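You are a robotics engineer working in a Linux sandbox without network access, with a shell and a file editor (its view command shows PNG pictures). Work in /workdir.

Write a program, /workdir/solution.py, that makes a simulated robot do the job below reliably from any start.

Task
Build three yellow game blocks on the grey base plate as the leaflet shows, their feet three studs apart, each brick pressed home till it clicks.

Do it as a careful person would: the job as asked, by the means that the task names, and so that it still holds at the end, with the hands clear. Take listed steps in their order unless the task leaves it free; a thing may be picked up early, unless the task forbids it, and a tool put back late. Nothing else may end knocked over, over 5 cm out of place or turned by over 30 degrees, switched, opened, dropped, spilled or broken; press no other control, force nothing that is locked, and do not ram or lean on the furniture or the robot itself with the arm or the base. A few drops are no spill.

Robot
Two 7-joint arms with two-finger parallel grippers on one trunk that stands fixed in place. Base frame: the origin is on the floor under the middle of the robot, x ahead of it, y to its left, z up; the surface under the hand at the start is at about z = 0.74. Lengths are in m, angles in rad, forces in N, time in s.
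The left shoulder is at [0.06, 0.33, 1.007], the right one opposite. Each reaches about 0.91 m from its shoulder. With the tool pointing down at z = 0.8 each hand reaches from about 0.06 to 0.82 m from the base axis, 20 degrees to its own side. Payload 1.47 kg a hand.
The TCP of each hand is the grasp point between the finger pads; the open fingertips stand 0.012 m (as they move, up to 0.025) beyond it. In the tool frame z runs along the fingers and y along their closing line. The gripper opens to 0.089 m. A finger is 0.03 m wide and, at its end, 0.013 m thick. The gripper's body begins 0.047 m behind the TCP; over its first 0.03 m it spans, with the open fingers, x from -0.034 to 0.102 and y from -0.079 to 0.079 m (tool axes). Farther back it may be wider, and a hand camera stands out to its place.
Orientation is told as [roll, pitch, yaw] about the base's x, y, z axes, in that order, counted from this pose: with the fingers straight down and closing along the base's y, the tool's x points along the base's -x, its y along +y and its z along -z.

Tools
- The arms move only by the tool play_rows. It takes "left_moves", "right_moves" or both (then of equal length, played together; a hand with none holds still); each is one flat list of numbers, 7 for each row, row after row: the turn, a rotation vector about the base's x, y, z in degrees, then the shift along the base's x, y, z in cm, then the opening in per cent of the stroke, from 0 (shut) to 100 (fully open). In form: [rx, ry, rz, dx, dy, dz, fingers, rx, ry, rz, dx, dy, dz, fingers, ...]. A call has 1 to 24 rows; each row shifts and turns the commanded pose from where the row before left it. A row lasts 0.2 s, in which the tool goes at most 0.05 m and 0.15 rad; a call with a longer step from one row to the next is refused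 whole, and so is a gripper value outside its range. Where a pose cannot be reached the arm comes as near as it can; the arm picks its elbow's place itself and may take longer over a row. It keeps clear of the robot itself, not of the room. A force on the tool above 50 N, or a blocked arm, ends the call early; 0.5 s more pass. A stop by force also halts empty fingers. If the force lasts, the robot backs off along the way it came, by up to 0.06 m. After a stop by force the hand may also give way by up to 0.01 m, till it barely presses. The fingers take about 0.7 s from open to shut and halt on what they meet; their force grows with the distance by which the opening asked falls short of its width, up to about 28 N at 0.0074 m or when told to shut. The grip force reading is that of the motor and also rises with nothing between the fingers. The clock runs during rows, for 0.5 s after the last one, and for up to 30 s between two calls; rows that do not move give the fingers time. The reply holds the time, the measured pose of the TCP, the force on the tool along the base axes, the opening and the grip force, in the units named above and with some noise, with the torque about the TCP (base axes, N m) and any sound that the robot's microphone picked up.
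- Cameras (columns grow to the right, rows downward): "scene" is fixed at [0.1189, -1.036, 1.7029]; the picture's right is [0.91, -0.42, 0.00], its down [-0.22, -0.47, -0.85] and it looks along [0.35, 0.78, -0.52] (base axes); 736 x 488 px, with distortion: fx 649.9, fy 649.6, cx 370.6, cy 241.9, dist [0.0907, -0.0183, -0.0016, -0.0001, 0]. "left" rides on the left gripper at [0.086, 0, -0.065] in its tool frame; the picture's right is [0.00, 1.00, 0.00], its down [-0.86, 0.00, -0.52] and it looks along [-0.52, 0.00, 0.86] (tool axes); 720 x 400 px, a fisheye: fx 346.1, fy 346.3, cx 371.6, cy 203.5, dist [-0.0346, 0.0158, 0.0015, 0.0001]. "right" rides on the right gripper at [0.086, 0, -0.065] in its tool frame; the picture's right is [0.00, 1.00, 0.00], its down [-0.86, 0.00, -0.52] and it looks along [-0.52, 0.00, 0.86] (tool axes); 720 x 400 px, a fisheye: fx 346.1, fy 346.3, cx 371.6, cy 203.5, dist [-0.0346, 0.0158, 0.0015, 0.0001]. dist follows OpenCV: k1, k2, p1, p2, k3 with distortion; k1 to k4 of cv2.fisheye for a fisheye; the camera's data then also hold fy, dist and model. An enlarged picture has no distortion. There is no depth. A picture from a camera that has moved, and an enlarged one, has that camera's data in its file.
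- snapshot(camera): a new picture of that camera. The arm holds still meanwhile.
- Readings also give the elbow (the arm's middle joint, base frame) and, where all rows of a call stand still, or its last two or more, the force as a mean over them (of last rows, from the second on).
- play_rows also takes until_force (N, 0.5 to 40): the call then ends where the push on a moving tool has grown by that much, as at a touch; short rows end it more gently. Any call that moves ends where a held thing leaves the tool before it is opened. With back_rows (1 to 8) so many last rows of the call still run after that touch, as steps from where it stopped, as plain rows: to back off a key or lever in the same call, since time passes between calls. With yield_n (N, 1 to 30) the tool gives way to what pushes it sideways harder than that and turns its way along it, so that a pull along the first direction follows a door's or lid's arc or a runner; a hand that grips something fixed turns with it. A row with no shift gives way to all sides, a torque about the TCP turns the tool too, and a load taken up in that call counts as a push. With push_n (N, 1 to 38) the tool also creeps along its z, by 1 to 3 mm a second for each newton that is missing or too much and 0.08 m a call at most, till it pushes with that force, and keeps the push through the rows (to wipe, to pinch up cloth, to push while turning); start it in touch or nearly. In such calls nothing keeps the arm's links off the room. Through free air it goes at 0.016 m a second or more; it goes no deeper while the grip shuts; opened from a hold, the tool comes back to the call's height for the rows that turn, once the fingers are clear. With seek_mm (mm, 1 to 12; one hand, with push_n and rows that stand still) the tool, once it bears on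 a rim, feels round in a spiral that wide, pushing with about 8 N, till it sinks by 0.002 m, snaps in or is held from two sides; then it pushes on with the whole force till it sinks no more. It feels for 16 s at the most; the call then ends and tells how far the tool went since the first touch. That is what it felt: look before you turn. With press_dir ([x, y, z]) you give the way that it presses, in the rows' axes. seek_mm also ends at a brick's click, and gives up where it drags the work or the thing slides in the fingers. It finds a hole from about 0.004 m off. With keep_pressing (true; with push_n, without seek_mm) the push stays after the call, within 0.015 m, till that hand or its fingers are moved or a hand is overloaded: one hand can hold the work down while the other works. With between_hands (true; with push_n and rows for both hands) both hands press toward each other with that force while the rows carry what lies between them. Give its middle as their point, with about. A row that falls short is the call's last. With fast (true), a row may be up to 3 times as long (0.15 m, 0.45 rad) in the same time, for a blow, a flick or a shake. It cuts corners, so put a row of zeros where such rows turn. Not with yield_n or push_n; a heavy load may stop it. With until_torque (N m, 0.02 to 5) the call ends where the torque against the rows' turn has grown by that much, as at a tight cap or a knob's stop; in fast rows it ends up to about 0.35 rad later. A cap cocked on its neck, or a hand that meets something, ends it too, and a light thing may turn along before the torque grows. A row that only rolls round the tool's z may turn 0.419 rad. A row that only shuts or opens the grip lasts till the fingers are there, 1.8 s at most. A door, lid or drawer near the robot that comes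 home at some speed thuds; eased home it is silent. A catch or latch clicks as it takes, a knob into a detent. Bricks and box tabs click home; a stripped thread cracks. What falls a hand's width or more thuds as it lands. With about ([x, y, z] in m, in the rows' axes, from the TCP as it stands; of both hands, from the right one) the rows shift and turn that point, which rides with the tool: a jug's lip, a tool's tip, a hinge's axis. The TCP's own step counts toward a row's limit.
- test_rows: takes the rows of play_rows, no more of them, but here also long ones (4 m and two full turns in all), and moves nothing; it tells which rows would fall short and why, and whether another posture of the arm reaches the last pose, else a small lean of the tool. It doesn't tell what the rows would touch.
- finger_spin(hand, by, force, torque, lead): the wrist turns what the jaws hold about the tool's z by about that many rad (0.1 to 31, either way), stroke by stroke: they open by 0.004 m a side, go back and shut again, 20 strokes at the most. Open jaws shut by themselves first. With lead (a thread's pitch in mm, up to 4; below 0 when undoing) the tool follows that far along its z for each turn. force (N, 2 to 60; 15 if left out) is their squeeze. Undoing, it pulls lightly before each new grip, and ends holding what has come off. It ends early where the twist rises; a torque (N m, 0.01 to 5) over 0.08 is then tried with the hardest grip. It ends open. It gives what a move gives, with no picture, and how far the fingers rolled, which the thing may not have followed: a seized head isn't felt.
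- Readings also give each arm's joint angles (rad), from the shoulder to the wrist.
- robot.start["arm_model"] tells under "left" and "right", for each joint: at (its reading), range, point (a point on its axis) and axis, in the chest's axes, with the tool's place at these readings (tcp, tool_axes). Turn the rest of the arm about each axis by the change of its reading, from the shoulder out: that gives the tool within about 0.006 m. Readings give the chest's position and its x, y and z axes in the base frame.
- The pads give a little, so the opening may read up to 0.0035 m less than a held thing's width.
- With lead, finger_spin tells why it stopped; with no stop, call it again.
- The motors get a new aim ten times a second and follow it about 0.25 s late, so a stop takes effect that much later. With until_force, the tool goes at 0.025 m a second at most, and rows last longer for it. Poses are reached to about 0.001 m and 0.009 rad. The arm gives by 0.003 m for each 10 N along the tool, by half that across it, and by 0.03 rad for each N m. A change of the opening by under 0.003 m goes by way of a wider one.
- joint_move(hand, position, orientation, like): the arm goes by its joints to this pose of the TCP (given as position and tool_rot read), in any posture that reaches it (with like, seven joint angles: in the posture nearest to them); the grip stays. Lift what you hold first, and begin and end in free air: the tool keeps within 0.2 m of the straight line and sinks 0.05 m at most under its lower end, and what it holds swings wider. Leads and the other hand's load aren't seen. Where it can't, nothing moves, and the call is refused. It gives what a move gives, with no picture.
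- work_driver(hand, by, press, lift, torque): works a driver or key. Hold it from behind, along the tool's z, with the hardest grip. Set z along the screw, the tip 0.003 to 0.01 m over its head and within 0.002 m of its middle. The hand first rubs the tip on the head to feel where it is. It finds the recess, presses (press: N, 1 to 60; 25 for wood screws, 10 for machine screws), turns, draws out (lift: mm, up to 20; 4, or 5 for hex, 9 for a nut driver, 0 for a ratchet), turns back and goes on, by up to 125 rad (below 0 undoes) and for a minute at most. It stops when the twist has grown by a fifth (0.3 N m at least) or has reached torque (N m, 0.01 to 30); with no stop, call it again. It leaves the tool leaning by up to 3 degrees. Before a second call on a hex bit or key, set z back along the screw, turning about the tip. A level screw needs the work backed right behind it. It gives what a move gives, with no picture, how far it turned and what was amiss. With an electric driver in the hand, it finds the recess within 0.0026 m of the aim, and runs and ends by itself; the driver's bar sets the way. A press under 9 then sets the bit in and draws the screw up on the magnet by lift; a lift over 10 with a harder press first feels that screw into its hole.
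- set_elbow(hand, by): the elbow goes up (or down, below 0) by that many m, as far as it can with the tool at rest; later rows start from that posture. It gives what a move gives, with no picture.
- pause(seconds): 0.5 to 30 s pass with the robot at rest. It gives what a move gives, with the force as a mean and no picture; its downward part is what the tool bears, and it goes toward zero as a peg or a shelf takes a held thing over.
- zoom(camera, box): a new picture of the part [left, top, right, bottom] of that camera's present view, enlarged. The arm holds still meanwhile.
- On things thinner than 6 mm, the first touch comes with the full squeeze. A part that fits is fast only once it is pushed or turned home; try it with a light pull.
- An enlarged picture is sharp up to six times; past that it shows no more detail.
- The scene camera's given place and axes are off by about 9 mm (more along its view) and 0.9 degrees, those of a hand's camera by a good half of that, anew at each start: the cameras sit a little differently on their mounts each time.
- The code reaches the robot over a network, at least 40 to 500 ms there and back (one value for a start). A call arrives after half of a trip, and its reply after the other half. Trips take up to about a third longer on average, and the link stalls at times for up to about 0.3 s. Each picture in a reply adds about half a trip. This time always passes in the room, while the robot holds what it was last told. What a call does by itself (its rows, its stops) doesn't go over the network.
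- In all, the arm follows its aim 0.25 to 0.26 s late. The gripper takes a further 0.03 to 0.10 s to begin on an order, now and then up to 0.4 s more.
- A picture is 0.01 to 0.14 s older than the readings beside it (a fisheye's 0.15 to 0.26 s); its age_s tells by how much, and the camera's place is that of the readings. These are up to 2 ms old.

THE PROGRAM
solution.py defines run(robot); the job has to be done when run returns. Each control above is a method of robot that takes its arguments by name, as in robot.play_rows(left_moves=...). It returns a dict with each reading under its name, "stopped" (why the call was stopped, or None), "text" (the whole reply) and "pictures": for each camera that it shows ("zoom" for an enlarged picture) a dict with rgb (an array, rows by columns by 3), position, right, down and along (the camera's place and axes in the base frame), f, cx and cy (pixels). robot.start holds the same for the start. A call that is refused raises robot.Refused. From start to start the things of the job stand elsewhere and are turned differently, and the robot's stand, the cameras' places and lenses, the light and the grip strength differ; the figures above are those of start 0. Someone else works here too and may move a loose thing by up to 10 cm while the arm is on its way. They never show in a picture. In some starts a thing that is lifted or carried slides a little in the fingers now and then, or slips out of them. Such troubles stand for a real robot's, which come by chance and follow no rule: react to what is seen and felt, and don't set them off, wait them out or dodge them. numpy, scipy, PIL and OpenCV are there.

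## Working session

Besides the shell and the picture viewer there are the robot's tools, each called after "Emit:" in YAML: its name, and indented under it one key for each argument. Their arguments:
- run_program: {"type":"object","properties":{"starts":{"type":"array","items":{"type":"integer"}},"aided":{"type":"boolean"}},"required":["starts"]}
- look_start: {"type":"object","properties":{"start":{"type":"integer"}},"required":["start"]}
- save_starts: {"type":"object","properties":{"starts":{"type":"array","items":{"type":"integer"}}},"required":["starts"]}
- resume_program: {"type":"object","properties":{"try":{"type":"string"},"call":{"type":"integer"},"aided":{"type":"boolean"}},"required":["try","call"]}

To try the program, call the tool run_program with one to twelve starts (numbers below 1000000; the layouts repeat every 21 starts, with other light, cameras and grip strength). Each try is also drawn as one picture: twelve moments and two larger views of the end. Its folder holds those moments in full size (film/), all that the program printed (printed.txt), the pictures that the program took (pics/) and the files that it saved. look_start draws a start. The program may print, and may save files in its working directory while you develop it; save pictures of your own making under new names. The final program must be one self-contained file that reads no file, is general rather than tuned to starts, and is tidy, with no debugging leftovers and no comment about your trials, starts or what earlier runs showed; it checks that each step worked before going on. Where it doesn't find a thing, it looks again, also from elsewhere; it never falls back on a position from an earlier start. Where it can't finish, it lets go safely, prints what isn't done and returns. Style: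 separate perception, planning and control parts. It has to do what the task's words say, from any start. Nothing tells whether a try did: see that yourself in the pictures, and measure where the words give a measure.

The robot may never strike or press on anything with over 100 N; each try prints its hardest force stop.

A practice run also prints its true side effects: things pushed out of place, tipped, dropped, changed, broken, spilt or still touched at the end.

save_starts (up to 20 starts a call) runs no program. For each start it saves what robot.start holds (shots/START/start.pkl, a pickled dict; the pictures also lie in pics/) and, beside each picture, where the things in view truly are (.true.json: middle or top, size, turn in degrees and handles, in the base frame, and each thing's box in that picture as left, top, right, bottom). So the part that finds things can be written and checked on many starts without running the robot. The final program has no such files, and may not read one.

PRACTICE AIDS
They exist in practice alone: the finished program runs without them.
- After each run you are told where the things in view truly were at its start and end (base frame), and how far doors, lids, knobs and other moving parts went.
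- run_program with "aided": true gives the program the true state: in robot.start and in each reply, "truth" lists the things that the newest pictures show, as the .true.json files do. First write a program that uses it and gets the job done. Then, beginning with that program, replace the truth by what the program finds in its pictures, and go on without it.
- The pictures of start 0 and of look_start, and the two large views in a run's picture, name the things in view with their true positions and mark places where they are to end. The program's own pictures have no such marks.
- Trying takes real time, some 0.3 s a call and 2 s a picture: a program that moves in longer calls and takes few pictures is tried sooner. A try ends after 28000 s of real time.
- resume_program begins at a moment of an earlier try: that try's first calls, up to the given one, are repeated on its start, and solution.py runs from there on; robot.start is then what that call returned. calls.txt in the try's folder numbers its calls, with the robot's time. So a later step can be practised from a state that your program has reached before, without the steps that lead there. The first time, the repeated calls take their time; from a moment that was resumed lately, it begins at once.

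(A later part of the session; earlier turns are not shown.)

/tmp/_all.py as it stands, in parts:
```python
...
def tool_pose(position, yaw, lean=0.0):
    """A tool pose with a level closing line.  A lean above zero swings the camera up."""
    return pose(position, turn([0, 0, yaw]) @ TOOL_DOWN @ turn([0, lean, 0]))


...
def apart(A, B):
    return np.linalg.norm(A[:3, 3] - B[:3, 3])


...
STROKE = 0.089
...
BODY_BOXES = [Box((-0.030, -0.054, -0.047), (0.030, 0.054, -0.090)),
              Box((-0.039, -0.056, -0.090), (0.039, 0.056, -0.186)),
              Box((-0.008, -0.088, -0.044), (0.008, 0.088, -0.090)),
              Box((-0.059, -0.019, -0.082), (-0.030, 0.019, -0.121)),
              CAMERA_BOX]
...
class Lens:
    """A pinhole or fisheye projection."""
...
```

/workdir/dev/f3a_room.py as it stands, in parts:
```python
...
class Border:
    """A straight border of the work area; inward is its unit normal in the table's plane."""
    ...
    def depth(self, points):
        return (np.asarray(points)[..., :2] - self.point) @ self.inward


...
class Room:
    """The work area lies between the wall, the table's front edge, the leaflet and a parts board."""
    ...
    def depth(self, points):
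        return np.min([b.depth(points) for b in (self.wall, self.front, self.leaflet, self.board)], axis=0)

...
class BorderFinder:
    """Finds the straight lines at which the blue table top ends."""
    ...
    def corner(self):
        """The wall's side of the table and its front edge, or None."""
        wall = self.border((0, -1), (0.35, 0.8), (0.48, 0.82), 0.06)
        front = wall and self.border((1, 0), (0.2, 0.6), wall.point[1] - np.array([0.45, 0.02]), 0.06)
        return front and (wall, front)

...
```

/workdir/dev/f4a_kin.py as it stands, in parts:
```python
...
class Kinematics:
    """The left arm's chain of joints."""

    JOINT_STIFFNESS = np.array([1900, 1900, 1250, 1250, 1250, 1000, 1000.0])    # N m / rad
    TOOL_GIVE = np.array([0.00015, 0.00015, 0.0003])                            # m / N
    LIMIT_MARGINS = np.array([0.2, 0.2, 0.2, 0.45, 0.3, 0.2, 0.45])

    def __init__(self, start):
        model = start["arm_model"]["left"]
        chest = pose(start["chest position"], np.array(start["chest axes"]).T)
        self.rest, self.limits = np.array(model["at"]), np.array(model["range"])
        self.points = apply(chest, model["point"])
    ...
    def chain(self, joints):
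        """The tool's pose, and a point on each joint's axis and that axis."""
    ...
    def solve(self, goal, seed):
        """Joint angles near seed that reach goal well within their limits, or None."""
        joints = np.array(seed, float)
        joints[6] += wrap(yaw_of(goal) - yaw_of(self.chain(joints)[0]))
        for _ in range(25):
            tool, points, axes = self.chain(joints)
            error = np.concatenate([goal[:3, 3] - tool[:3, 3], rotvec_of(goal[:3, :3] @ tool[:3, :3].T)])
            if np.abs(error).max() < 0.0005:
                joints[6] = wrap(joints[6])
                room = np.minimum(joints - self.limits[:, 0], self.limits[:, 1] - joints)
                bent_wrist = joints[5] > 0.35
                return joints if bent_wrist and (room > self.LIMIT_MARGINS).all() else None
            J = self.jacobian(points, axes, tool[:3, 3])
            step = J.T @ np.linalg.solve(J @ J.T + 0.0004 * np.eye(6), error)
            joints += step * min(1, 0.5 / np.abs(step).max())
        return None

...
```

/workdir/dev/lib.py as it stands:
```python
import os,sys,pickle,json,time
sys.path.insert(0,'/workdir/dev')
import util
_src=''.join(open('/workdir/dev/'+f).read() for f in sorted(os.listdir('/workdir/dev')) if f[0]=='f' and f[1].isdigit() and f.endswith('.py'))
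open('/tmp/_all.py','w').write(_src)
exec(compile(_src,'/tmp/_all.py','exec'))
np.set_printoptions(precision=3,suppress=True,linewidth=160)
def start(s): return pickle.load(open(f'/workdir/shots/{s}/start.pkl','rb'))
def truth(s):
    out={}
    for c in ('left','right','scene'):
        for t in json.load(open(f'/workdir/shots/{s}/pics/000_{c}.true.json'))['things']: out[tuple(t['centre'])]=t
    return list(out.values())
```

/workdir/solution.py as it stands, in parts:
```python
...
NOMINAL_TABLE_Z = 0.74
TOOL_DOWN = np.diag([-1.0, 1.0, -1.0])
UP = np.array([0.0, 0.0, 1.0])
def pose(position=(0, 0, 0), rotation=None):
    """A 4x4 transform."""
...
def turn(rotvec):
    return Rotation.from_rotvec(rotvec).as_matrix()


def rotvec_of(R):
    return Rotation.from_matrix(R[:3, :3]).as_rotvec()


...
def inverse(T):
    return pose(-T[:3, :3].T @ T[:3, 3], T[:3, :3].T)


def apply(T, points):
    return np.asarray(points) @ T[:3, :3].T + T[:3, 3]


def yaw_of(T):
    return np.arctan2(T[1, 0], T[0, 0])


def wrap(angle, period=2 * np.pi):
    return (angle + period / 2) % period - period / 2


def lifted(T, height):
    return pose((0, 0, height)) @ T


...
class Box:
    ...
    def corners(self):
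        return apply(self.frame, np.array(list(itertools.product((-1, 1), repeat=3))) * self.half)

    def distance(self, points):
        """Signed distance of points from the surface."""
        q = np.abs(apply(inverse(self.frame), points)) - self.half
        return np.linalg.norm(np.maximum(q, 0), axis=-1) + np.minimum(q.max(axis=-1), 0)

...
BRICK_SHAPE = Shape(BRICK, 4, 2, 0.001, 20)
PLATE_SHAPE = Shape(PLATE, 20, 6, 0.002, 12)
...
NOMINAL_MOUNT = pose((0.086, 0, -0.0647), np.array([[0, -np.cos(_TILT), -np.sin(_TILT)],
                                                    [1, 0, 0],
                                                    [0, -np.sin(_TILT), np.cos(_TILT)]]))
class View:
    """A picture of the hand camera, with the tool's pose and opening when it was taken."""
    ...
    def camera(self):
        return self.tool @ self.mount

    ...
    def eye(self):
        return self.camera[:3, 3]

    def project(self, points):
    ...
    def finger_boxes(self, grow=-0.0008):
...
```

```bash
cd /workdir && python3 - <<'EOF'
import re
s=open('dev/f4a_kin.py').read()
s=s.replace("np.array([1900, 1900, 1250, 1250, 1250, 1000, 1000.0])    #","np.array([1300, 1300, 870, 870, 870, 700, 700.0])         #")
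s=s.replace("""                bent_wrist = joints[5] > 0.35
                return joints if bent_wrist and (room > self.LIMIT_MARGINS).all() else None""","""                return joints if (room > self.LIMIT_MARGINS).all() else None""")
open('dev/f4a_kin.py','w').write(s)
EOF
cat > dev/f3d_scene.py <<'EOF'


class Scene:
    """What is known of the table: the room, the plate, the bricks built on it and the loose ones."""

    def __init__(self):
        self.table_z = NOMINAL_TABLE_Z
        self.room = None
        self.plate = None
        self.built = []
        self.loose = []

    def parts(self):
        return [(PLATE_SHAPE, np.eye(4)), *((BRICK_SHAPE, slot) for slot in self.built)]

    def built_boxes(self, grow=0.0):
        return [BRICK_SHAPE.box(self.plate @ slot, grow, studs=True) for slot in self.built]

    def loose_boxes(self, grow=0.0, but=None):
        return [BRICK_SHAPE.box(brick, grow, studs=True) for brick in self.loose if brick is not but]

    def is_upright(self, brick):
        """Whether a brick stands on the table with its studs up."""
        return brick[2, 2] > 0.998 and abs(brick[2, 3] - self.table_z) < 0.001
EOF
cat > dev/f4b_plan.py <<'EOF'


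@dataclass
class Grasp:
    """A way to take a brick: the tool's pose, the opening on the way down, and the width gripped."""
    brick: np.ndarray
    tool: np.ndarray
    opening: float
    span: float
    cost: float

    @property
    def held(self):
        return inverse(self.tool) @ self.brick


class Planner:
    """Chooses tool poses and routes that keep the hand off the room and the things on the table."""

    WALL_MARGIN = 0.002
    LEAFLET_MARGIN = 0.012
    LEAFLET_SLOPE = 0.25
    BOARD_HEIGHT = 0.045
    TIP_HEIGHT = 0.0025         # of the fingertips over the underside of the brick that they hold
    SIDE_OFFSET = 0.0105        # of a brick from the middle of the pads, to set it beside another
    LOOK_HEIGHT = 0.045
    RELEASE_OPENING = 0.040

    def __init__(self, kinematics, scene):
        self.kinematics = kinematics
        self.scene = scene
        self._skins = {}

    # ---- clearances

    def skin(self, width):
        """Points on the surface of the hand, in the tool frame."""
        key = round(width, 3)
        if key not in self._skins:
            fingers = finger_boxes(key)
            self._skins[key] = np.concatenate([*(box.skin(0.0035) for box in fingers[:2]),
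                                               *(box.skin(0.006) for box in fingers[2:4]),
                                               *(box.skin(0.012) for box in (*fingers[4:], *BODY_BOXES))])
        return self._skins[key]

    def room_gaps(self, points):
        """How far the points stay from the wall and from the leaflet, less the margins."""
        room, height = self.scene.room, points[:, 2] - self.scene.table_z
        return (room.wall.depth(points).min() - self.WALL_MARGIN,
                (room.leaflet.depth(points) + self.LEAFLET_SLOPE * height).min() - self.LEAFLET_MARGIN)

    def obstacles(self, but=None, loose=True):
        scene = self.scene
        boxes = scene.loose_boxes(0.0025, but) if loose else []
        if scene.plate is not None:
            boxes += [PLATE_SHAPE.box(scene.plate, 0.001, studs=True), *scene.built_boxes(0.0008)]
        return boxes

    def is_clear(self, tool, width, obstacles):
        points = apply(tool, self.skin(width))
        height = points[:, 2] - self.scene.table_z
        if height.min() < 0.001 or min(self.room_gaps(points)) < 0:
            return False
        if self.scene.room.board.depth(points[height < self.BOARD_HEIGHT]).min(initial=1) < 0.003:
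            return False
        low = points[height < 0.05]
        if len(low) == 0:
            return True
        first, last = low.min(axis=0), low.max(axis=0)
        for box in obstacles:
            reach = np.abs(box.frame[:3, :3]) @ box.half
            if (box.centre + reach > first).all() and (box.centre - reach < last).all():
                if box.distance(low).min() < 0:
                    return False
        return True

    def reaches(self, tool, joints):
        """Whether the arm reaches the pose with its wrist and elbow away from the wall."""
        solution = self.kinematics.solve(tool, joints)
        if solution is None:
            return False
        return self.scene.room.wall.depth(self.kinematics.chain(solution)[1][[3, 5]]).min() > 0.07

    def travel_level(self):
        """The height that the hand and its load keep above on their way."""
        tops = [box.corners()[:, 2].max() for box in self.obstacles()]
        return max([self.scene.table_z + 0.018, *tops]) + 0.012

    def raised(self, tool, width, least=0.0):
        """The pose straight above tool from which the hand can travel."""
        lowest = apply(tool, self.skin(width))[:, 2].min() - self.TIP_HEIGHT
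        return lifted(tool, max(least, self.travel_level() - lowest))

    def pushed_clear(self, tool, width, slack=0.0):
        """The pose moved as little as needed to clear the wall and the leaflet, and to travel."""
        room, tool = self.scene.room, self.raised(tool, width)
        for border, gap in zip((room.wall, room.leaflet), self.room_gaps(apply(tool, self.skin(width)))):
            tool[:2, 3] += border.inward * max(0, slack - gap)
        return tool

    # ---- routes

    def route(self, start, joints, goal, width):
        """Tool poses from start up to the travel level and across to goal, or None."""
        solution = self.kinematics.solve(goal, joints)
        if solution is None:
            return None
        swing = wrap(yaw_of(goal) - yaw_of(start))
        swing += 2 * np.pi * np.round((solution[6] - joints[6] - swing) / (2 * np.pi))
        top = self.raised(start, width)
        first, last = (turn(-UP * yaw_of(T)) @ T[:3, :3] for T in (start, goal))
        tilt = rotvec_of(last @ first.T)
        length = apart(top, goal) + 0.1 * (abs(swing) + np.linalg.norm(tilt))
        poses = [start, top]
        for s in np.linspace(0, 1, 2 + int(length / 0.02))[1:-1]:
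            T = pose((1 - s) * top[:3, 3] + s * goal[:3, 3],
                     turn(UP * (yaw_of(start) + s * swing)) @ turn(s * tilt) @ first)
            poses.append(self.pushed_clear(T, width, min(0.02, 0.25 * length * min(s, 1 - s))))
        return [*poses, goal]

    def survey_poses(self, wall, front, shift=0.0):
        """Poses from which the camera looks down on the near, middle and far part of the work area."""
        return [tool_pose((front.point[0] + ahead, wall.point[1] - 0.23 + shift, self.scene.table_z + 0.19),
                          -np.pi, np.radians(20)) for ahead in (0.0, 0.14, 0.28)]

    def viewpoint(self, point, yaw, lean, joints, distance=0.16):
        """A pose near the given turn and lean from which the camera sees point, or None."""
        spot = NOMINAL_MOUNT[:3, 3] + distance * np.array([-0.5, 0, 0.866])
        for swing, more in sorted(itertools.product(np.arange(-1.5, 1.6, 0.5), (0, 0.25, -0.25, 0.5)),
                                  key=lambda c: abs(c[0]) + 1.5 * abs(c[1])):
            R = tool_pose((0, 0, 0), yaw + swing, lean + more)[:3, :3]
            wanted = pose(point - R @ spot, R)
            tool = self.pushed_clear(wanted, STROKE, 0.01)
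            if np.hypot(*(tool - wanted)[:2, 3]) < 0.3 * distance and self.reaches(tool, joints):
                return tool
        return None
EOF
cat > dev/f5_ctl.py <<'EOF'


# ============================================================================================
# Control
# ============================================================================================

class Setback(Exception):
    """A step did not work out; the job looks again and carries on."""


class Arm:
    """The left arm, its gripper and its camera."""

    ROW_SHIFT, ROW_TURN, ROWS_PER_CALL = 0.045, 0.14, 24
    STILL = np.zeros(6)

    def __init__(self, robot):
        self.robot = robot
        self.mount = NOMINAL_MOUNT
        self.lens = Lens(robot.start["pictures"]["left"])
        self.opening = STROKE
        self.bias = np.zeros(3)
        self._read(robot.start)

    def _read(self, reply):
        rotation = Rotation.from_euler("xyz", reply["left_tool_rot"]).as_matrix() @ TOOL_DOWN
        self.reading = pose(reply["left_position"], rotation)
        self.joints = np.array(reply["left_joint angles"])
        self.width = reply["left_width"]
        self.grip_force = reply["left_gripper_force"]
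        self.force = np.array(reply.get("left_mean force", reply["left_contact_force"]))
        self.stopped = reply["stopped"]
        self.clicked = any(line.startswith("heard") and "click" in line for line in reply["text"].split("\n"))

    @property
    def tool(self):
        """The tool's pose as the camera's data would give it; the readings are a little off that."""
        return pose(self.bias) @ self.reading

    # ---- pictures

    def look(self):
        """A picture with the camera's whole field."""
        return self._view(self.robot.snapshot(camera="left")["pictures"]["left"])

    def zoom(self, points, least=0.3):
        """An enlarged picture that holds the points; least is its smallest half angle."""
        uv = self.lens.project(apply(inverse(self.tool @ self.mount), points))
        focal, centre, size = self.lens.focal[0], self.lens.centre, self.lens.size
        half = np.clip(np.ptp(uv, axis=0).max() / 2, least * focal, size[1] / 2 - 1)
        middle = np.clip((uv.min(axis=0) + uv.max(axis=0)) / 2,
                         (centre[0] - 0.8 * focal + half, half), (centre[0] + 0.8 * focal - half, size[1] - half))
        box = [int(v) for v in (*(middle - half), *(middle + half))]
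        return self._view(self.robot.zoom(camera="left", box=box)["pictures"]["zoom"])

    def _view(self, picture):
        view = View(picture, self.mount, self.width)
        self.bias = view.tool[:3, 3] - self.reading[:3, 3]
        return view

    # ---- moves

    def play(self, steps, openings=None, **options):
        """Play steps (shift and rotation vector); openings may give each its own opening."""
        openings = [self.opening] * len(steps) if openings is None else openings
        rows = [[*np.degrees(step[3:]), *(100 * step[:3]), min(100, 100 * opening / STROKE)]
                for step, opening in zip(steps, openings)]
        self.opening = openings[-1]
        for first in range(0, len(rows), self.ROWS_PER_CALL):
            moves = [float(v) for row in rows[first:first + self.ROWS_PER_CALL] for v in row]
            self._read(self.robot.play_rows(left_moves=moves, **options))
            if self.stopped:
                break

    @staticmethod
    def step_between(A, B):
        return np.concatenate([B[:3, 3] - A[:3, 3], rotvec_of(B[:3, :3] @ A[:3, :3].T)])

    def follow(self, poses, opening=None):
        """Go through the poses at speed, easing in and out; the opening changes once under way."""
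        steps = np.array([self.step_between(A, B) for A, B in zip(poses, poses[1:])])
        effort = np.maximum(np.linalg.norm(steps[:, :3], axis=1) / self.ROW_SHIFT,
                            np.linalg.norm(steps[:, 3:], axis=1) / self.ROW_TURN) + 1e-9
        passed = np.concatenate([[0], np.cumsum(effort)])
        count = int(np.ceil(passed[-1]))
        marks = np.array([0, *(np.arange(count) + 0.5) / count, 1]) * passed[-1]
        stops = []
        for mark in marks:
            k = min(np.searchsorted(passed, mark, side="right") - 1, len(steps) - 1)
            part = steps[k] * (mark - passed[k]) / effort[k]
            stops.append(pose(poses[k][:3, 3] + part[:3], turn(part[3:]) @ poses[k][:3, :3]))
        rows = [*(self.step_between(A, B) for A, B in zip(stops, stops[1:])), self.STILL]
        openings = [self.opening if opening is None or k < 3 else opening for k in range(len(rows) + 1)]
        self.play([*rows, self.STILL], openings)
        if self.stopped:
            raise Setback(self.stopped)

    def feel_to(self, goal, force):
        """Go slowly to goal; True if a touch of that force ended the move."""
        step = self.step_between(self.tool, goal)
        count = 1 + int(max(np.linalg.norm(step[:3]) / self.ROW_SHIFT, np.linalg.norm(step[3:]) / self.ROW_TURN))
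        self.play([step / count] * count, until_force=force)
        return bool(self.stopped)

    def rise(self, height, still=0):
        count = 1 + int(abs(height) / 0.02)
        self.play([np.array([0, 0, height / count, 0, 0, 0])] * count + [self.STILL] * still)

    def settle_at(self, goal):
        """Go the last millimetres to goal by the joints, which is the arm's finest way."""
        angles = Rotation.from_matrix(goal[:3, :3] @ TOOL_DOWN.T).as_euler("xyz")
        self._read(self.robot.joint_move(hand="left", position=[float(v) for v in goal[:3, 3] - self.bias],
                                         orientation=[float(v) for v in angles],
                                         like=[float(v) for v in self.joints]))

    def set_opening(self, opening):
        self.play([self.STILL], [opening])

    def wait(self):
        self._read(self.robot.pause(seconds=0.5))


def park_right_arm(robot):
    """Take the right hand out of the left one's way."""
    shift = np.array([0.40, -0.33, 1.05]) - robot.start["right_position"]
    count = 1 + int(np.linalg.norm(shift) / 0.04)
    robot.play_rows(right_moves=[0, 0, 0, *(float(v) for v in 100 * shift / count), 100] * count)
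EOF
cat > dev/harness.py <<'EOF'


# ---------------- dev harness
import pickle as _pk, time as _time
class _Rec:
    def __init__(s, robot):
        s._r = robot; s.start = robot.start; s.Refused = robot.Refused; s.log = [('start', {}, robot.start)]; s.truth = robot.start.get('truth'); s.t = robot.start.get('t', 0)
    def __getattr__(s, name):
        f = getattr(s._r, name)
        def g(**k):
            r = f(**k)
            if r.get('truth') is not None and r.get('pictures'): s.truth = r['truth']
            s.t = r.get('t', s.t)
            c = dict(r); c['pictures'] = {n: {**p, 'rgb': cv2.imencode('.png', p['rgb'], [cv2.IMWRITE_PNG_COMPRESSION, 1])[1].tobytes() if s.keep else None} for n, p in (r.get('pictures') or {}).items()}
            s.log.append((name, k, c)); return r
        return g
    keep = False
    def dump(s): _pk.dump(s.log, open('log.pkl', 'wb'))
EOF
cat > dev/x_survey.py <<'EOF'
def run(robot):
    robot=_Rec(robot)
    try:
        arm=Arm(robot); scene=Scene(); kin=Kinematics(robot.start); plan=Planner(kin,scene)
        v=View(robot.start['pictures']['left'],NOMINAL_MOUNT,STROKE)
        wall,front=BorderFinder([v],0.74).corner()
        park_right_arm(robot)
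        scene.room=Room(wall,front,Border(front.point+(0.38,0),np.array([-1.,0])),Border(wall.point-(0,0.44),np.array([0,1.])))
        def go(T,opening=None):
            arm.follow(plan.route(arm.tool,arm.joints,T,STROKE),opening); print(robot.t,np.round(arm.joints,2),np.round(kin.solve(T,arm.joints),2),np.round(arm.step_between(arm.tool,T)*1000,1))
        views=[]
        for T in plan.survey_poses(wall,front):
            go(T); views.append(arm.look())
        scene.room=BorderFinder(views,0.74).room(); print(scene.room)
        P=[t for t in robot.start['truth']+robot.truth if t['name']=='grey base plate'][-1]; c=np.array(P['centre'])
        for yaw,lean in ((-100,-15),(-140,20),(-180,-15),(-220,25),(-260,-15),(-280,15)):
            T=plan.viewpoint(c,np.radians(yaw),np.radians(lean),arm.joints,0.19); go(T)
            arm.zoom(c+np.array([[-.07,-.07,0],[.07,.07,0],[-.07,.07,0],[.07,-.07,0]]))
        B=[t for t in robot.start['truth'] if 'brick' in t['name']]
        for t in B[:4]:
            c=np.array(t['centre']); T=plan.viewpoint(c,yaw_of(arm.tool),0,arm.joints)
            if T is None: print('none',c); continue
            go(T,0.042); arm.zoom(c+np.array([[-.05,-.05,0],[.05,.05,0],[-.05,.05,0],[.05,-.05,0]]))
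    finally: robot.dump()
EOF
cat > dev/buildx.sh <<'EOF'
#!/bin/bash
cd /workdir; cat dev/f[0-9]*.py dev/harness.py "$@" > solution.py
EOF
chmod +x dev/buildx.sh; dev/buildx.sh dev/x_survey.py; python3 -c "
import sys; sys.path.insert(0,'dev')
from lib import *
for s in range(20):
    d=start(s); v=View(d['pictures']['left'],NOMINAL_MOUNT,0.089); c=BorderFinder([v],0.74).corner(); print(s,c[0].point[1],c[1].point[0],end=' | ')
"
```

```text
0 0.4640000000000001 0.4360000000000002 | 1 0.5640000000000002 0.3840000000000002 | 2 0.5120000000000001 0.4340000000000002 | 3 0.5620000000000002 0.4380000000000002 | 4 0.5260000000000001 0.34600000000000014 | 5 0.5140000000000001 0.38000000000000017 | 6 0.5620000000000002 0.3820000000000002 | 7 0.5700000000000002 0.3900000000000002 | 8 0.5180000000000001 0.4360000000000002 | 9 0.5660000000000002 0.4360000000000002 | 10 0.5700000000000002 0.4380000000000002 | 11 0.5700000000000002 0.4320000000000002 | 12 0.5240000000000001 0.4300000000000002 | 13 0.4700000000000001 0.3880000000000002 | 14 0.4660000000000001 0.3880000000000002 | 15 0.6220000000000002 0.3820000000000002 | 16 0.5160000000000001 0.4380000000000002 | 17 0.4720000000000001 0.48000000000000026 | 18 0.4700000000000001 0.3880000000000002 | 19 0.4680000000000001 0.33800000000000013 | 
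```

```bash
cd /workdir && ls dev runs && wc -l dev/f*.py dev/x_survey.py dev/harness.py && cat dev/f1_geom.py dev/f2_view.py
```

```text
dev:
buildx.sh
cal7.pkl
ctl0.py
exp_lib.py
f1_geom.py
f2_view.py
f3a_room.py
f3d_scene.py
f4a_kin.py
f4b_plan.py
f5_ctl.py
harness.py
lib.py
mk.sh
p_geom.py
p_view.py
t2.py
t_cal.py
t_held.py
util.py
x_survey.py

runs:
002_start0
003_start1
004_start1
005_start7
006_start8
007_start7
008_start7
009_start7
010_start7
011_start7
012_start7
013_start7
014_start7
015_start7
016_start0
017_start1
017_start2
  193 dev/f1_geom.py
  261 dev/f2_view.py
   76 dev/f3a_room.py
   24 dev/f3d_scene.py
   59 dev/f4a_kin.py
  136 dev/f4b_plan.py
  127 dev/f5_ctl.py
   24 dev/x_survey.py
   18 dev/harness.py
  918 total
"""Build three game blocks from yellow 2x4 bricks on the grey base plate, as the leaflet shows.

The left arm does the work, guided by its hand camera.  The file has five parts: geometry,
perception, planning, control and the job itself.  Lengths are in m and angles in rad.
"""
import itertools
from dataclasses import dataclass

import cv2
import numpy as np
from scipy.spatial.transform import Rotation

# ============================================================================================
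# Geometry
# ============================================================================================

PITCH = 0.008
STUD_RADIUS = 0.00234
STUD_HEIGHT = 0.0017
BRICK = np.array([0.0318, 0.0158, 0.0096])
PLATE = np.array([0.1598, 0.0478, 0.0032])
NOMINAL_TABLE_Z = 0.74

TOOL_DOWN = np.diag([-1.0, 1.0, -1.0])
UP = np.array([0.0, 0.0, 1.0])


def pose(position=(0, 0, 0), rotation=None):
    """A 4x4 transform."""
    T = np.eye(4)
    T[:3, 3] = position
    if rotation is not None:
        T[:3, :3] = rotation
    return T


def turn(rotvec):
    return cv2.Rodrigues(np.asarray(rotvec, float))[0]


def rotvec_of(R):
    return Rotation.from_matrix(R[:3, :3]).as_rotvec()


def flat_pose(x, y, z, yaw):
    return pose((x, y, z), turn([0, 0, yaw]))


def small_pose(v):
    """The transform of a shift v[:3] and a rotation vector v[3:]."""
    return pose(v[:3], turn(v[3:]))


def tool_pose(position, yaw, lean=0.0):
    """A tool pose with a level closing line.  A lean above zero swings the camera up."""
    return pose(position, turn([0, 0, yaw]) @ TOOL_DOWN @ turn([0, lean, 0]))


def inverse(T):
    return pose(-T[:3, :3].T @ T[:3, 3], T[:3, :3].T)


def apply(T, points):
    return np.asarray(points) @ T[:3, :3].T + T[:3, 3]


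def yaw_of(T):
    """The turn about the vertical, read from the y axis; it suits parts and the tool alike."""
    return np.arctan2(-T[0, 1], T[1, 1])


def wrap(angle, period=2 * np.pi):
    return (angle + period / 2) % period - period / 2


def lifted(T, height):
    return pose((0, 0, height)) @ T


def apart(A, B):
    return np.linalg.norm(A[:3, 3] - B[:3, 3])


class Box:
    """A cuboid given by two opposite corners in a frame."""

    SIGNS = np.array(list(itertools.product((-1, 1), repeat=3)))

    def __init__(self, low, high, frame=None):
        low, high = np.asarray(low, float), np.asarray(high, float)
        self.half = np.abs(high - low) / 2
        self.frame = (np.eye(4) if frame is None else frame) @ pose((low + high) / 2)

    @property
    def centre(self):
        return self.frame[:3, 3]

    def moved(self, T, grow=0.0):
        return Box(-self.half - grow, self.half + grow, T @ self.frame)

    def corners(self):
        return apply(self.frame, self.SIGNS * self.half)

    def skin(self, spacing):
        """Points all over the surface."""
        axes = [np.linspace(-1, 1, int(np.ceil(2 * h / spacing)) + 1) for h in self.half]
        grid = np.stack(np.meshgrid(*axes), axis=-1).reshape(-1, 3)
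        return apply(self.frame, grid[np.abs(grid).max(axis=1) == 1] * self.half)

    def distance(self, points):
        """Signed distance of points from the surface."""
        q = np.abs(apply(inverse(self.frame), points)) - self.half
        return np.linalg.norm(np.maximum(q, 0), axis=-1) + np.minimum(q.max(axis=-1), 0)

    def hides(self, eye, points):
        """Which points lie behind the box as seen from eye."""
        back = inverse(self.frame)
        origin = apply(back, eye)
        ray = apply(back, points) - origin
        ray = np.where(np.abs(ray) < 1e-9, 1e-9, ray)
        a, b = (-self.half - origin) / ray, (self.half - origin) / ray
        enter, leave = np.minimum(a, b).max(axis=-1), np.maximum(a, b).min(axis=-1)
        return (enter < leave) & (enter < 1) & (leave > 0)


class Shape:
    """A studded part, origin in the middle of its underside, with points on its edges.

    Each point has the edge's tangent, the normals of the two faces that meet there, and a kind.
    """

    EDGE, FOOT, STUD = range(3)

    def __init__(self, size, columns, rows, spacing, per_stud):
        self.size = size
        parts = []
        centre, half = UP * size[2] / 2, size / 2
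        for axis in range(3):
            i, j = (axis + 1) % 3, (axis + 2) % 3
            count = max(1, int(size[axis] / spacing))
            for si, sj in itertools.product((-1, 1), repeat=2):
                tangent, n1, n2 = np.eye(3)[axis], si * np.eye(3)[i], sj * np.eye(3)[j]
                kind = self.FOOT if (n1 + n2)[2] < 0 else self.EDGE
                for s in ((np.arange(count) + 0.5) / count - 0.5) * (size[axis] - 0.001):
                    parts.append((centre + (n1 + n2) * half + s * tangent, tangent, n1, n2, kind))
        for c, r, k in itertools.product(range(columns), range(rows), range(per_stud)):
            stud = np.array([(c - (columns - 1) / 2) * PITCH, (r - (rows - 1) / 2) * PITCH, size[2] + STUD_HEIGHT])
            out = turn(UP * (k + 0.5) * 2 * np.pi / per_stud)[:, 0]
            parts.append((stud + STUD_RADIUS * out, np.cross(UP, out), UP, UP, self.STUD))
        self.points, self.tangents, self.normal1, self.normal2, self.kinds = map(np.array, zip(*parts))

    def box(self, T, grow=0.0, studs=False):
        x, y, z = self.size
        return Box((-x / 2 - grow, -y / 2 - grow, -grow),
                   (x / 2 + grow, y / 2 + grow, z + grow + studs * STUD_HEIGHT), T)


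BRICK_SHAPE = Shape(BRICK, 4, 2, 0.001, 20)
PLATE_SHAPE = Shape(PLATE, 20, 6, 0.002, 12)

STROKE = 0.089
PAD_HALF_WIDTH = 0.016
CAMERA_BOX = Box((0.072, -0.015, -0.064), (0.113, 0.015, -0.101))
BODY_BOXES = [Box((-0.030, -0.054, -0.047), (0.030, 0.054, -0.090)),
              Box((-0.039, -0.056, -0.090), (0.039, 0.056, -0.186)),
              Box((-0.008, -0.088, -0.044), (0.008, 0.088, -0.090)),
              Box((-0.059, -0.019, -0.082), (-0.030, 0.019, -0.121)),
              CAMERA_BOX]


def fingertip_reach(width):
    """How far the fingertips stand beyond the TCP at an opening; they swing on links."""
    return 0.055 * np.sqrt(1 - ((width - 0.018) / 0.11) ** 2) - 0.030


def finger_boxes(width):
    """Pads, fingers and their links in the tool frame."""
    gap, tip = width / 2, fingertip_reach(width)
    tiers = ((0.0065, tip, tip - 0.010), (0.0135, tip - 0.010, tip - 0.040), (0.034, tip - 0.040, -0.05))
    return [Box((-PAD_HALF_WIDTH, side * gap, low), (PAD_HALF_WIDTH, side * (gap + thick), high))
            for thick, low, high in tiers for side in (-1, 1)]


def leaflet_slots():
    """The places of the 15 bricks on the plate, in the order of the leaflet's steps.

    A block is a foot of two bricks side by side and a tower of three over the foot's seam.
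    The middle block stands across the plate, the outer two along it.
    """
    blocks = [flat_pose(-7 * PITCH, 0, PLATE[2], 0), flat_pose(0, 0, PLATE[2], np.pi / 2),
              flat_pose(7 * PITCH, 0, PLATE[2], 0)]
    steps = [(0, PITCH, 0), (0, -PITCH, 0), *((0, 0, layer * BRICK[2]) for layer in (1, 2, 3))]
    return [block @ pose(step) for step in steps for block in blocks]


# ============================================================================================
# Perception: pictures, and fitting the edges of known parts to them
# ============================================================================================

_TILT = np.arcsin(0.5176)
NOMINAL_MOUNT = pose((0.086, 0, -0.0647), np.array([[0, -np.cos(_TILT), -np.sin(_TILT)],
                                                    [1, 0, 0],
                                                    [0, -np.sin(_TILT), np.cos(_TILT)]]))


class Lens:
    """A pinhole or fisheye projection."""

    def __init__(self, picture):
        self.focal = np.array([picture["f"], picture.get("fy", picture["f"])])
        self.centre = np.array([picture["cx"], picture["cy"]])
        self.size = np.array(picture["rgb"].shape[1::-1])
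        self.fisheye = np.array(picture["dist"]) if picture.get("model") == "fisheye" else None

    def project(self, q):
        """Pixels of points in the camera's frame."""
        if self.fisheye is None:
            xy = q[..., :2] / np.maximum(q[..., 2:], 1e-4)
        else:
            r = np.hypot(q[..., :1], q[..., 1:2]) + 1e-12
            theta = np.arctan2(r, q[..., 2:])
            xy = q[..., :2] * (theta * np.polyval([*self.fisheye[::-1], 1], theta ** 2) / r)
        return xy * self.focal + self.centre

    def covers(self, uv, margin=2):
        ok = (uv > margin).all(axis=-1) & (uv < self.size - 1 - margin).all(axis=-1)
        if self.fisheye is not None:
            ok &= np.linalg.norm((uv - self.centre) / self.focal, axis=-1) < 0.95
        return ok


def sample(image, uv):
    """Bilinear values of image at the pixels uv (any shape)."""
    flat = np.asarray(uv, np.float32).reshape(-1, 2)
    table = np.zeros((len(flat) // 1024 + 1, 1024, 2), np.float32)
    table.reshape(-1, 2)[:len(flat)] = np.clip(flat, -10, 1e4)
    out = cv2.remap(image, table, None, cv2.INTER_LINEAR, borderMode=cv2.BORDER_REPLICATE)
    return out.reshape(-1, *image.shape[2:])[:len(flat)].reshape(*uv.shape[:-1], *image.shape[2:])


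class View:
    """A picture of the hand camera, with the tool's pose and opening when it was taken."""

    def __init__(self, picture, mount, width):
        axes = np.array([picture["right"], picture["down"], picture["along"]]).T
        u, _, vt = np.linalg.svd(axes)
        self.tool = pose(picture["position"], u @ vt) @ inverse(NOMINAL_MOUNT)
        self.mount = mount
        self.lens = Lens(picture)
        self.fingers = [box.moved(self.tool) for box in finger_boxes(width)]
        self.rgb = cv2.GaussianBlur(np.asarray(picture["rgb"], np.float32), (0, 0), 0.8)
        self.log = np.log(self.rgb + 12)
        self._orientation = {}

    @property
    def camera(self):
        return self.tool @ self.mount

    @property
    def eye(self):
        return self.camera[:3, 3]

    def project(self, points):
        return self.lens.project(apply(inverse(self.camera), points))

    def orientation(self, blur):
        """The local direction of edges as (cos, sin) of twice the angle, whatever their contrast."""
        if not self._orientation:
            gx = cv2.Sobel(self.log, cv2.CV_32F, 1, 0, scale=1 / 8)
            gy = cv2.Sobel(self.log, cv2.CV_32F, 0, 1, scale=1 / 8)
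            xx, yy, xy = (cv2.transform(p, np.ones((1, 3))) for p in (gx * gx, gy * gy, gx * gy))
            self._orientation[0] = np.dstack([xx - yy, 2 * xy]) / (xx + yy + 0.03 ** 2)[..., None]
        if blur not in self._orientation:
            self._orientation[blur] = cv2.GaussianBlur(self._orientation[0], (0, 0), blur)
        return self._orientation[blur]

    def shows(self, points, boxes=(), margin=2):
        """Which points are in the picture and hidden neither by the fingers nor by the boxes."""
        ok = self.lens.covers(self.project(points), margin)
        for box in (*self.fingers, *boxes):
            ok &= ~box.hides(self.eye, points)
        return ok

    def silhouettes(self, boxes):
        """An image that is 1 where one of the boxes is and 0 elsewhere."""
        mask = np.zeros(self.rgb.shape[:2], np.uint8)
        for box in boxes:
            q = apply(inverse(self.camera), box.corners() if self.lens.fisheye is None else box.skin(0.02))
            uv = self.lens.project(q[q[:, 2] > 0.005])
            if len(uv) > 2:
                outline = cv2.convexHull(np.round(np.clip(uv, -5000, 5000) * 16).astype(np.int32))
                cv2.fillConvexPoly(mask, outline, 1, shift=4)
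        return mask.astype(np.float32)

    def unroll(self, image, points, hidden):
        """The values of image where the points are, and whether they can be seen there."""
        uv = self.project(points)
        return sample(image, uv), self.lens.covers(uv) & (sample(hidden, uv) < 0.01)

    def hidden(self, boxes=(), slack=0.001):
        """An image of what the fingers and the boxes cover, all grown by slack."""
        return self.silhouettes([box.moved(np.eye(4), slack) for box in (*self.fingers, *boxes)])


class Raster:
    """A grid of square cells over the table; rows run along x and columns along y."""

    def __init__(self, low, high, step):
        self.step = step
        self.x, self.y = (np.arange(a, b, step, dtype=np.float32) for a, b in zip(low, high))
        self.xy = np.stack(np.meshgrid(self.x, self.y, indexing="ij"), axis=-1)

    def at(self, z):
        return np.dstack([self.xy, np.full(self.xy.shape[:2], z, np.float32)])

    def pixels(self, xy):
        return (xy - (self.x[0], self.y[0]))[..., ::-1] / self.step

    def rectangle(self, size, yaw, reach):
        """A kernel that is 1 inside a turned rectangle and 0 outside, with a soft rim."""
        cells = np.arange(-int(reach / self.step), int(reach / self.step) + 1) * self.step
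        local = np.stack(np.meshgrid(cells, cells, indexing="ij"), axis=-1) @ turn(UP * yaw)[:2, :2]
        depth = (np.asarray(size[:2]) / 2 - np.abs(local)).min(axis=-1)
        return np.clip(depth / self.step + 0.5, 0, 1).astype(np.float32)


class Outline:
    """The edge points of some parts that a view should show, in the frame of their owner.

    parts is a list of (shape, pose in the owner's frame); boxes are other things in the way.
    An edge that rests on something is left out, for its shadow misplaces it.
    """

    def __init__(self, view, owner, parts, boxes=(), resting=True):
        solids = [shape.box(owner @ T, grow=-0.0001) for shape, T in parts]
        points, tangents, kinds, part_of = [], [], [], []
        for k, (shape, T) in enumerate(parts):
            world = owner @ T
            sight = apply(inverse(world), view.eye) - shape.points
            sight /= np.linalg.norm(sight, axis=1, keepdims=True)
            ok = np.maximum((sight * shape.normal1).sum(1), (sight * shape.normal2).sum(1)) > 0.15
            if resting:
                ok &= shape.kinds != Shape.FOOT
            higher = [s.box(owner @ t, grow=0.0003, studs=True) for s, t in parts if t[2, 3] > T[2, 3] + 0.001]
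            ok[ok] = view.shows(apply(world, shape.points[ok]), [*solids, *higher, *boxes], margin=6)
            points.append(apply(T, shape.points[ok]))
            tangents.append(shape.tangents[ok] @ T[:3, :3].T)
            kinds.append(shape.kinds[ok])
            part_of.append(np.full(ok.sum(), k))
        self.view = view
        self.points, self.tangents = np.concatenate(points), np.concatenate(tangents)
        self.on_stud, self.part_of = np.concatenate(kinds) == Shape.STUD, np.concatenate(part_of)

    def __len__(self):
        return len(self.points)

    def pixels(self, owner):
        """The points' pixels and the edges' normals there."""
        uv = self.view.project(apply(owner, self.points))
        along = self.view.project(apply(owner, self.points + 1e-4 * self.tangents)) - uv
        along /= np.linalg.norm(along, axis=1, keepdims=True) + 1e-12
        return uv, along[:, ::-1] * (1, -1)

    @staticmethod
    def doubled(n):
        return np.stack([n[:, 0] ** 2 - n[:, 1] ** 2, 2 * n[:, 0] * n[:, 1]], axis=1)

    def agreement(self, owner, blur=0.7):
        """Per point, how well the picture's edge direction agrees with the model's (-1 to 1)."""
        uv, n = self.pixels(owner)
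        return (sample(self.view.orientation(blur), uv) * self.doubled(n)).sum(axis=1)

    def quality(self, owner, which=slice(None)):
        """The mean agreement; few points count for less."""
        values = self.agreement(owner)[which]
        return values.sum() / (len(values) + 10)

    def scores(self, owner, candidates, blur, limit=400):
        """The mean agreement for many poses near owner."""
        pick = np.random.default_rng(0).permutation(len(self))[:limit]
        doubled = self.doubled(self.pixels(owner)[1][pick])
        seen = inverse(self.view.camera) @ candidates
        q = self.points[pick] @ seen[:, :3, :3].transpose(0, 2, 1) + seen[:, None, :3, 3]
        found = sample(self.view.orientation(blur), self.view.lens.project(q))
        return (found * doubled).sum(axis=(1, 2)) / (len(pick) + 1)

    def match(self, owner, reach):
        """Find the picture's edge across each point, within reach pixels."""
        uv, n = self.pixels(owner)
        steps = np.arange(-reach - 1.5, reach + 1.6, 0.5)
        line = uv[:, None] + steps[None, :, None] * n[:, None]
        along = (n[:, ::-1] * (1, -1))[:, None]
        profile = sum(sample(self.view.log, line + s * along) for s in (-1, 0, 1)) / 3
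        slope = np.linalg.norm(profile[:, 2:] - profile[:, :-2], axis=2)
        left, mid, right = slope[:, :-2], slope[:, 1:-1], slope[:, 2:]
        steps = steps[2:-2]
        merit = ((mid >= left) & (mid > right)) * mid / (mid + 0.05) * np.exp(-(steps / reach) ** 2)
        best = (np.arange(len(uv)), merit.argmax(axis=1))
        bend = np.minimum(left[best] - 2 * mid[best] + right[best], -1e-9)
        offset = steps[best[1]] + 0.25 * np.clip((left[best] - right[best]) / bend, -1, 1)
        self.normals, self.found = n, uv + offset[:, None] * n
        self.weights = (merit[best] > 0) * mid[best] ** 2 / (mid[best] ** 2 + 0.03 ** 2)

    def errors(self, owner):
        return ((self.view.project(apply(owner, self.points)) - self.found) * self.normals).sum(axis=1)


def fit_edges(outlines, place, spread, reaches=(5, 3, 2, 2)):
    """Fit parameters, a priori zero with the given spread, so that outlines lie on the pictures' edges.

    place(parameters, outline) gives the pose of an outline's owner.
    """
    spread = np.asarray(spread, float)
    x = np.zeros(len(spread))

    def errors(v):
        return np.concatenate([o.errors(place(v, o)) for o in outlines])

    for reach in reaches:
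        for o in outlines:
            o.match(place(x, o), reach)
        weights = np.concatenate([o.weights for o in outlines])
        e = errors(x)
        J = np.stack([(errors(x + d) - e) / 1e-5 for d in 1e-5 * np.eye(len(x))], axis=1) * spread
        step = np.zeros(len(x))
        for _ in range(6):
            w = 0.25 * weights / (1 + ((e + J @ step) / (0.3 * reach)) ** 2)
            step = -np.linalg.solve(J.T @ (J * w[:, None]) + np.eye(len(x)), J.T @ (w * e) + x / spread)
        x = x + step * spread
    return x


ON_THE_TABLE = (0.003, 0.003, 1e-6, 1e-6, 1e-6, 0.05)
ANYHOW = (0.003, 0.003, 0.003, 0.05, 0.05, 0.05)


def fit_pose(outlines, owner, spread, reaches=(5, 3, 2, 2)):
    """Refine the pose of the outlines' owner; spread limits its shifts and turns in its own frame."""
    return owner @ small_pose(fit_edges(outlines, lambda x, _: owner @ small_pose(x), spread, reaches))


def best_shift(outline, owner, reach, step, yaws, blur):
    """The best of a grid of shifts and turns of owner in its own plane."""
    grid = np.arange(-reach, reach + step / 2, step)
    shifts = np.array([(x, y, 0) for x in grid for y in grid])
    best, best_score = owner, -np.inf
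    for yaw in yaws:
        turned = owner @ flat_pose(0, 0, 0, yaw)
        candidates = np.repeat(turned[None], len(shifts), axis=0)
        candidates[:, :3, 3] = apply(owner, shifts)
        scores = outline.scores(turned, candidates, blur)
        if scores.max() > best_score:
            best, best_score = candidates[scores.argmax()], scores.max()
    return best
```

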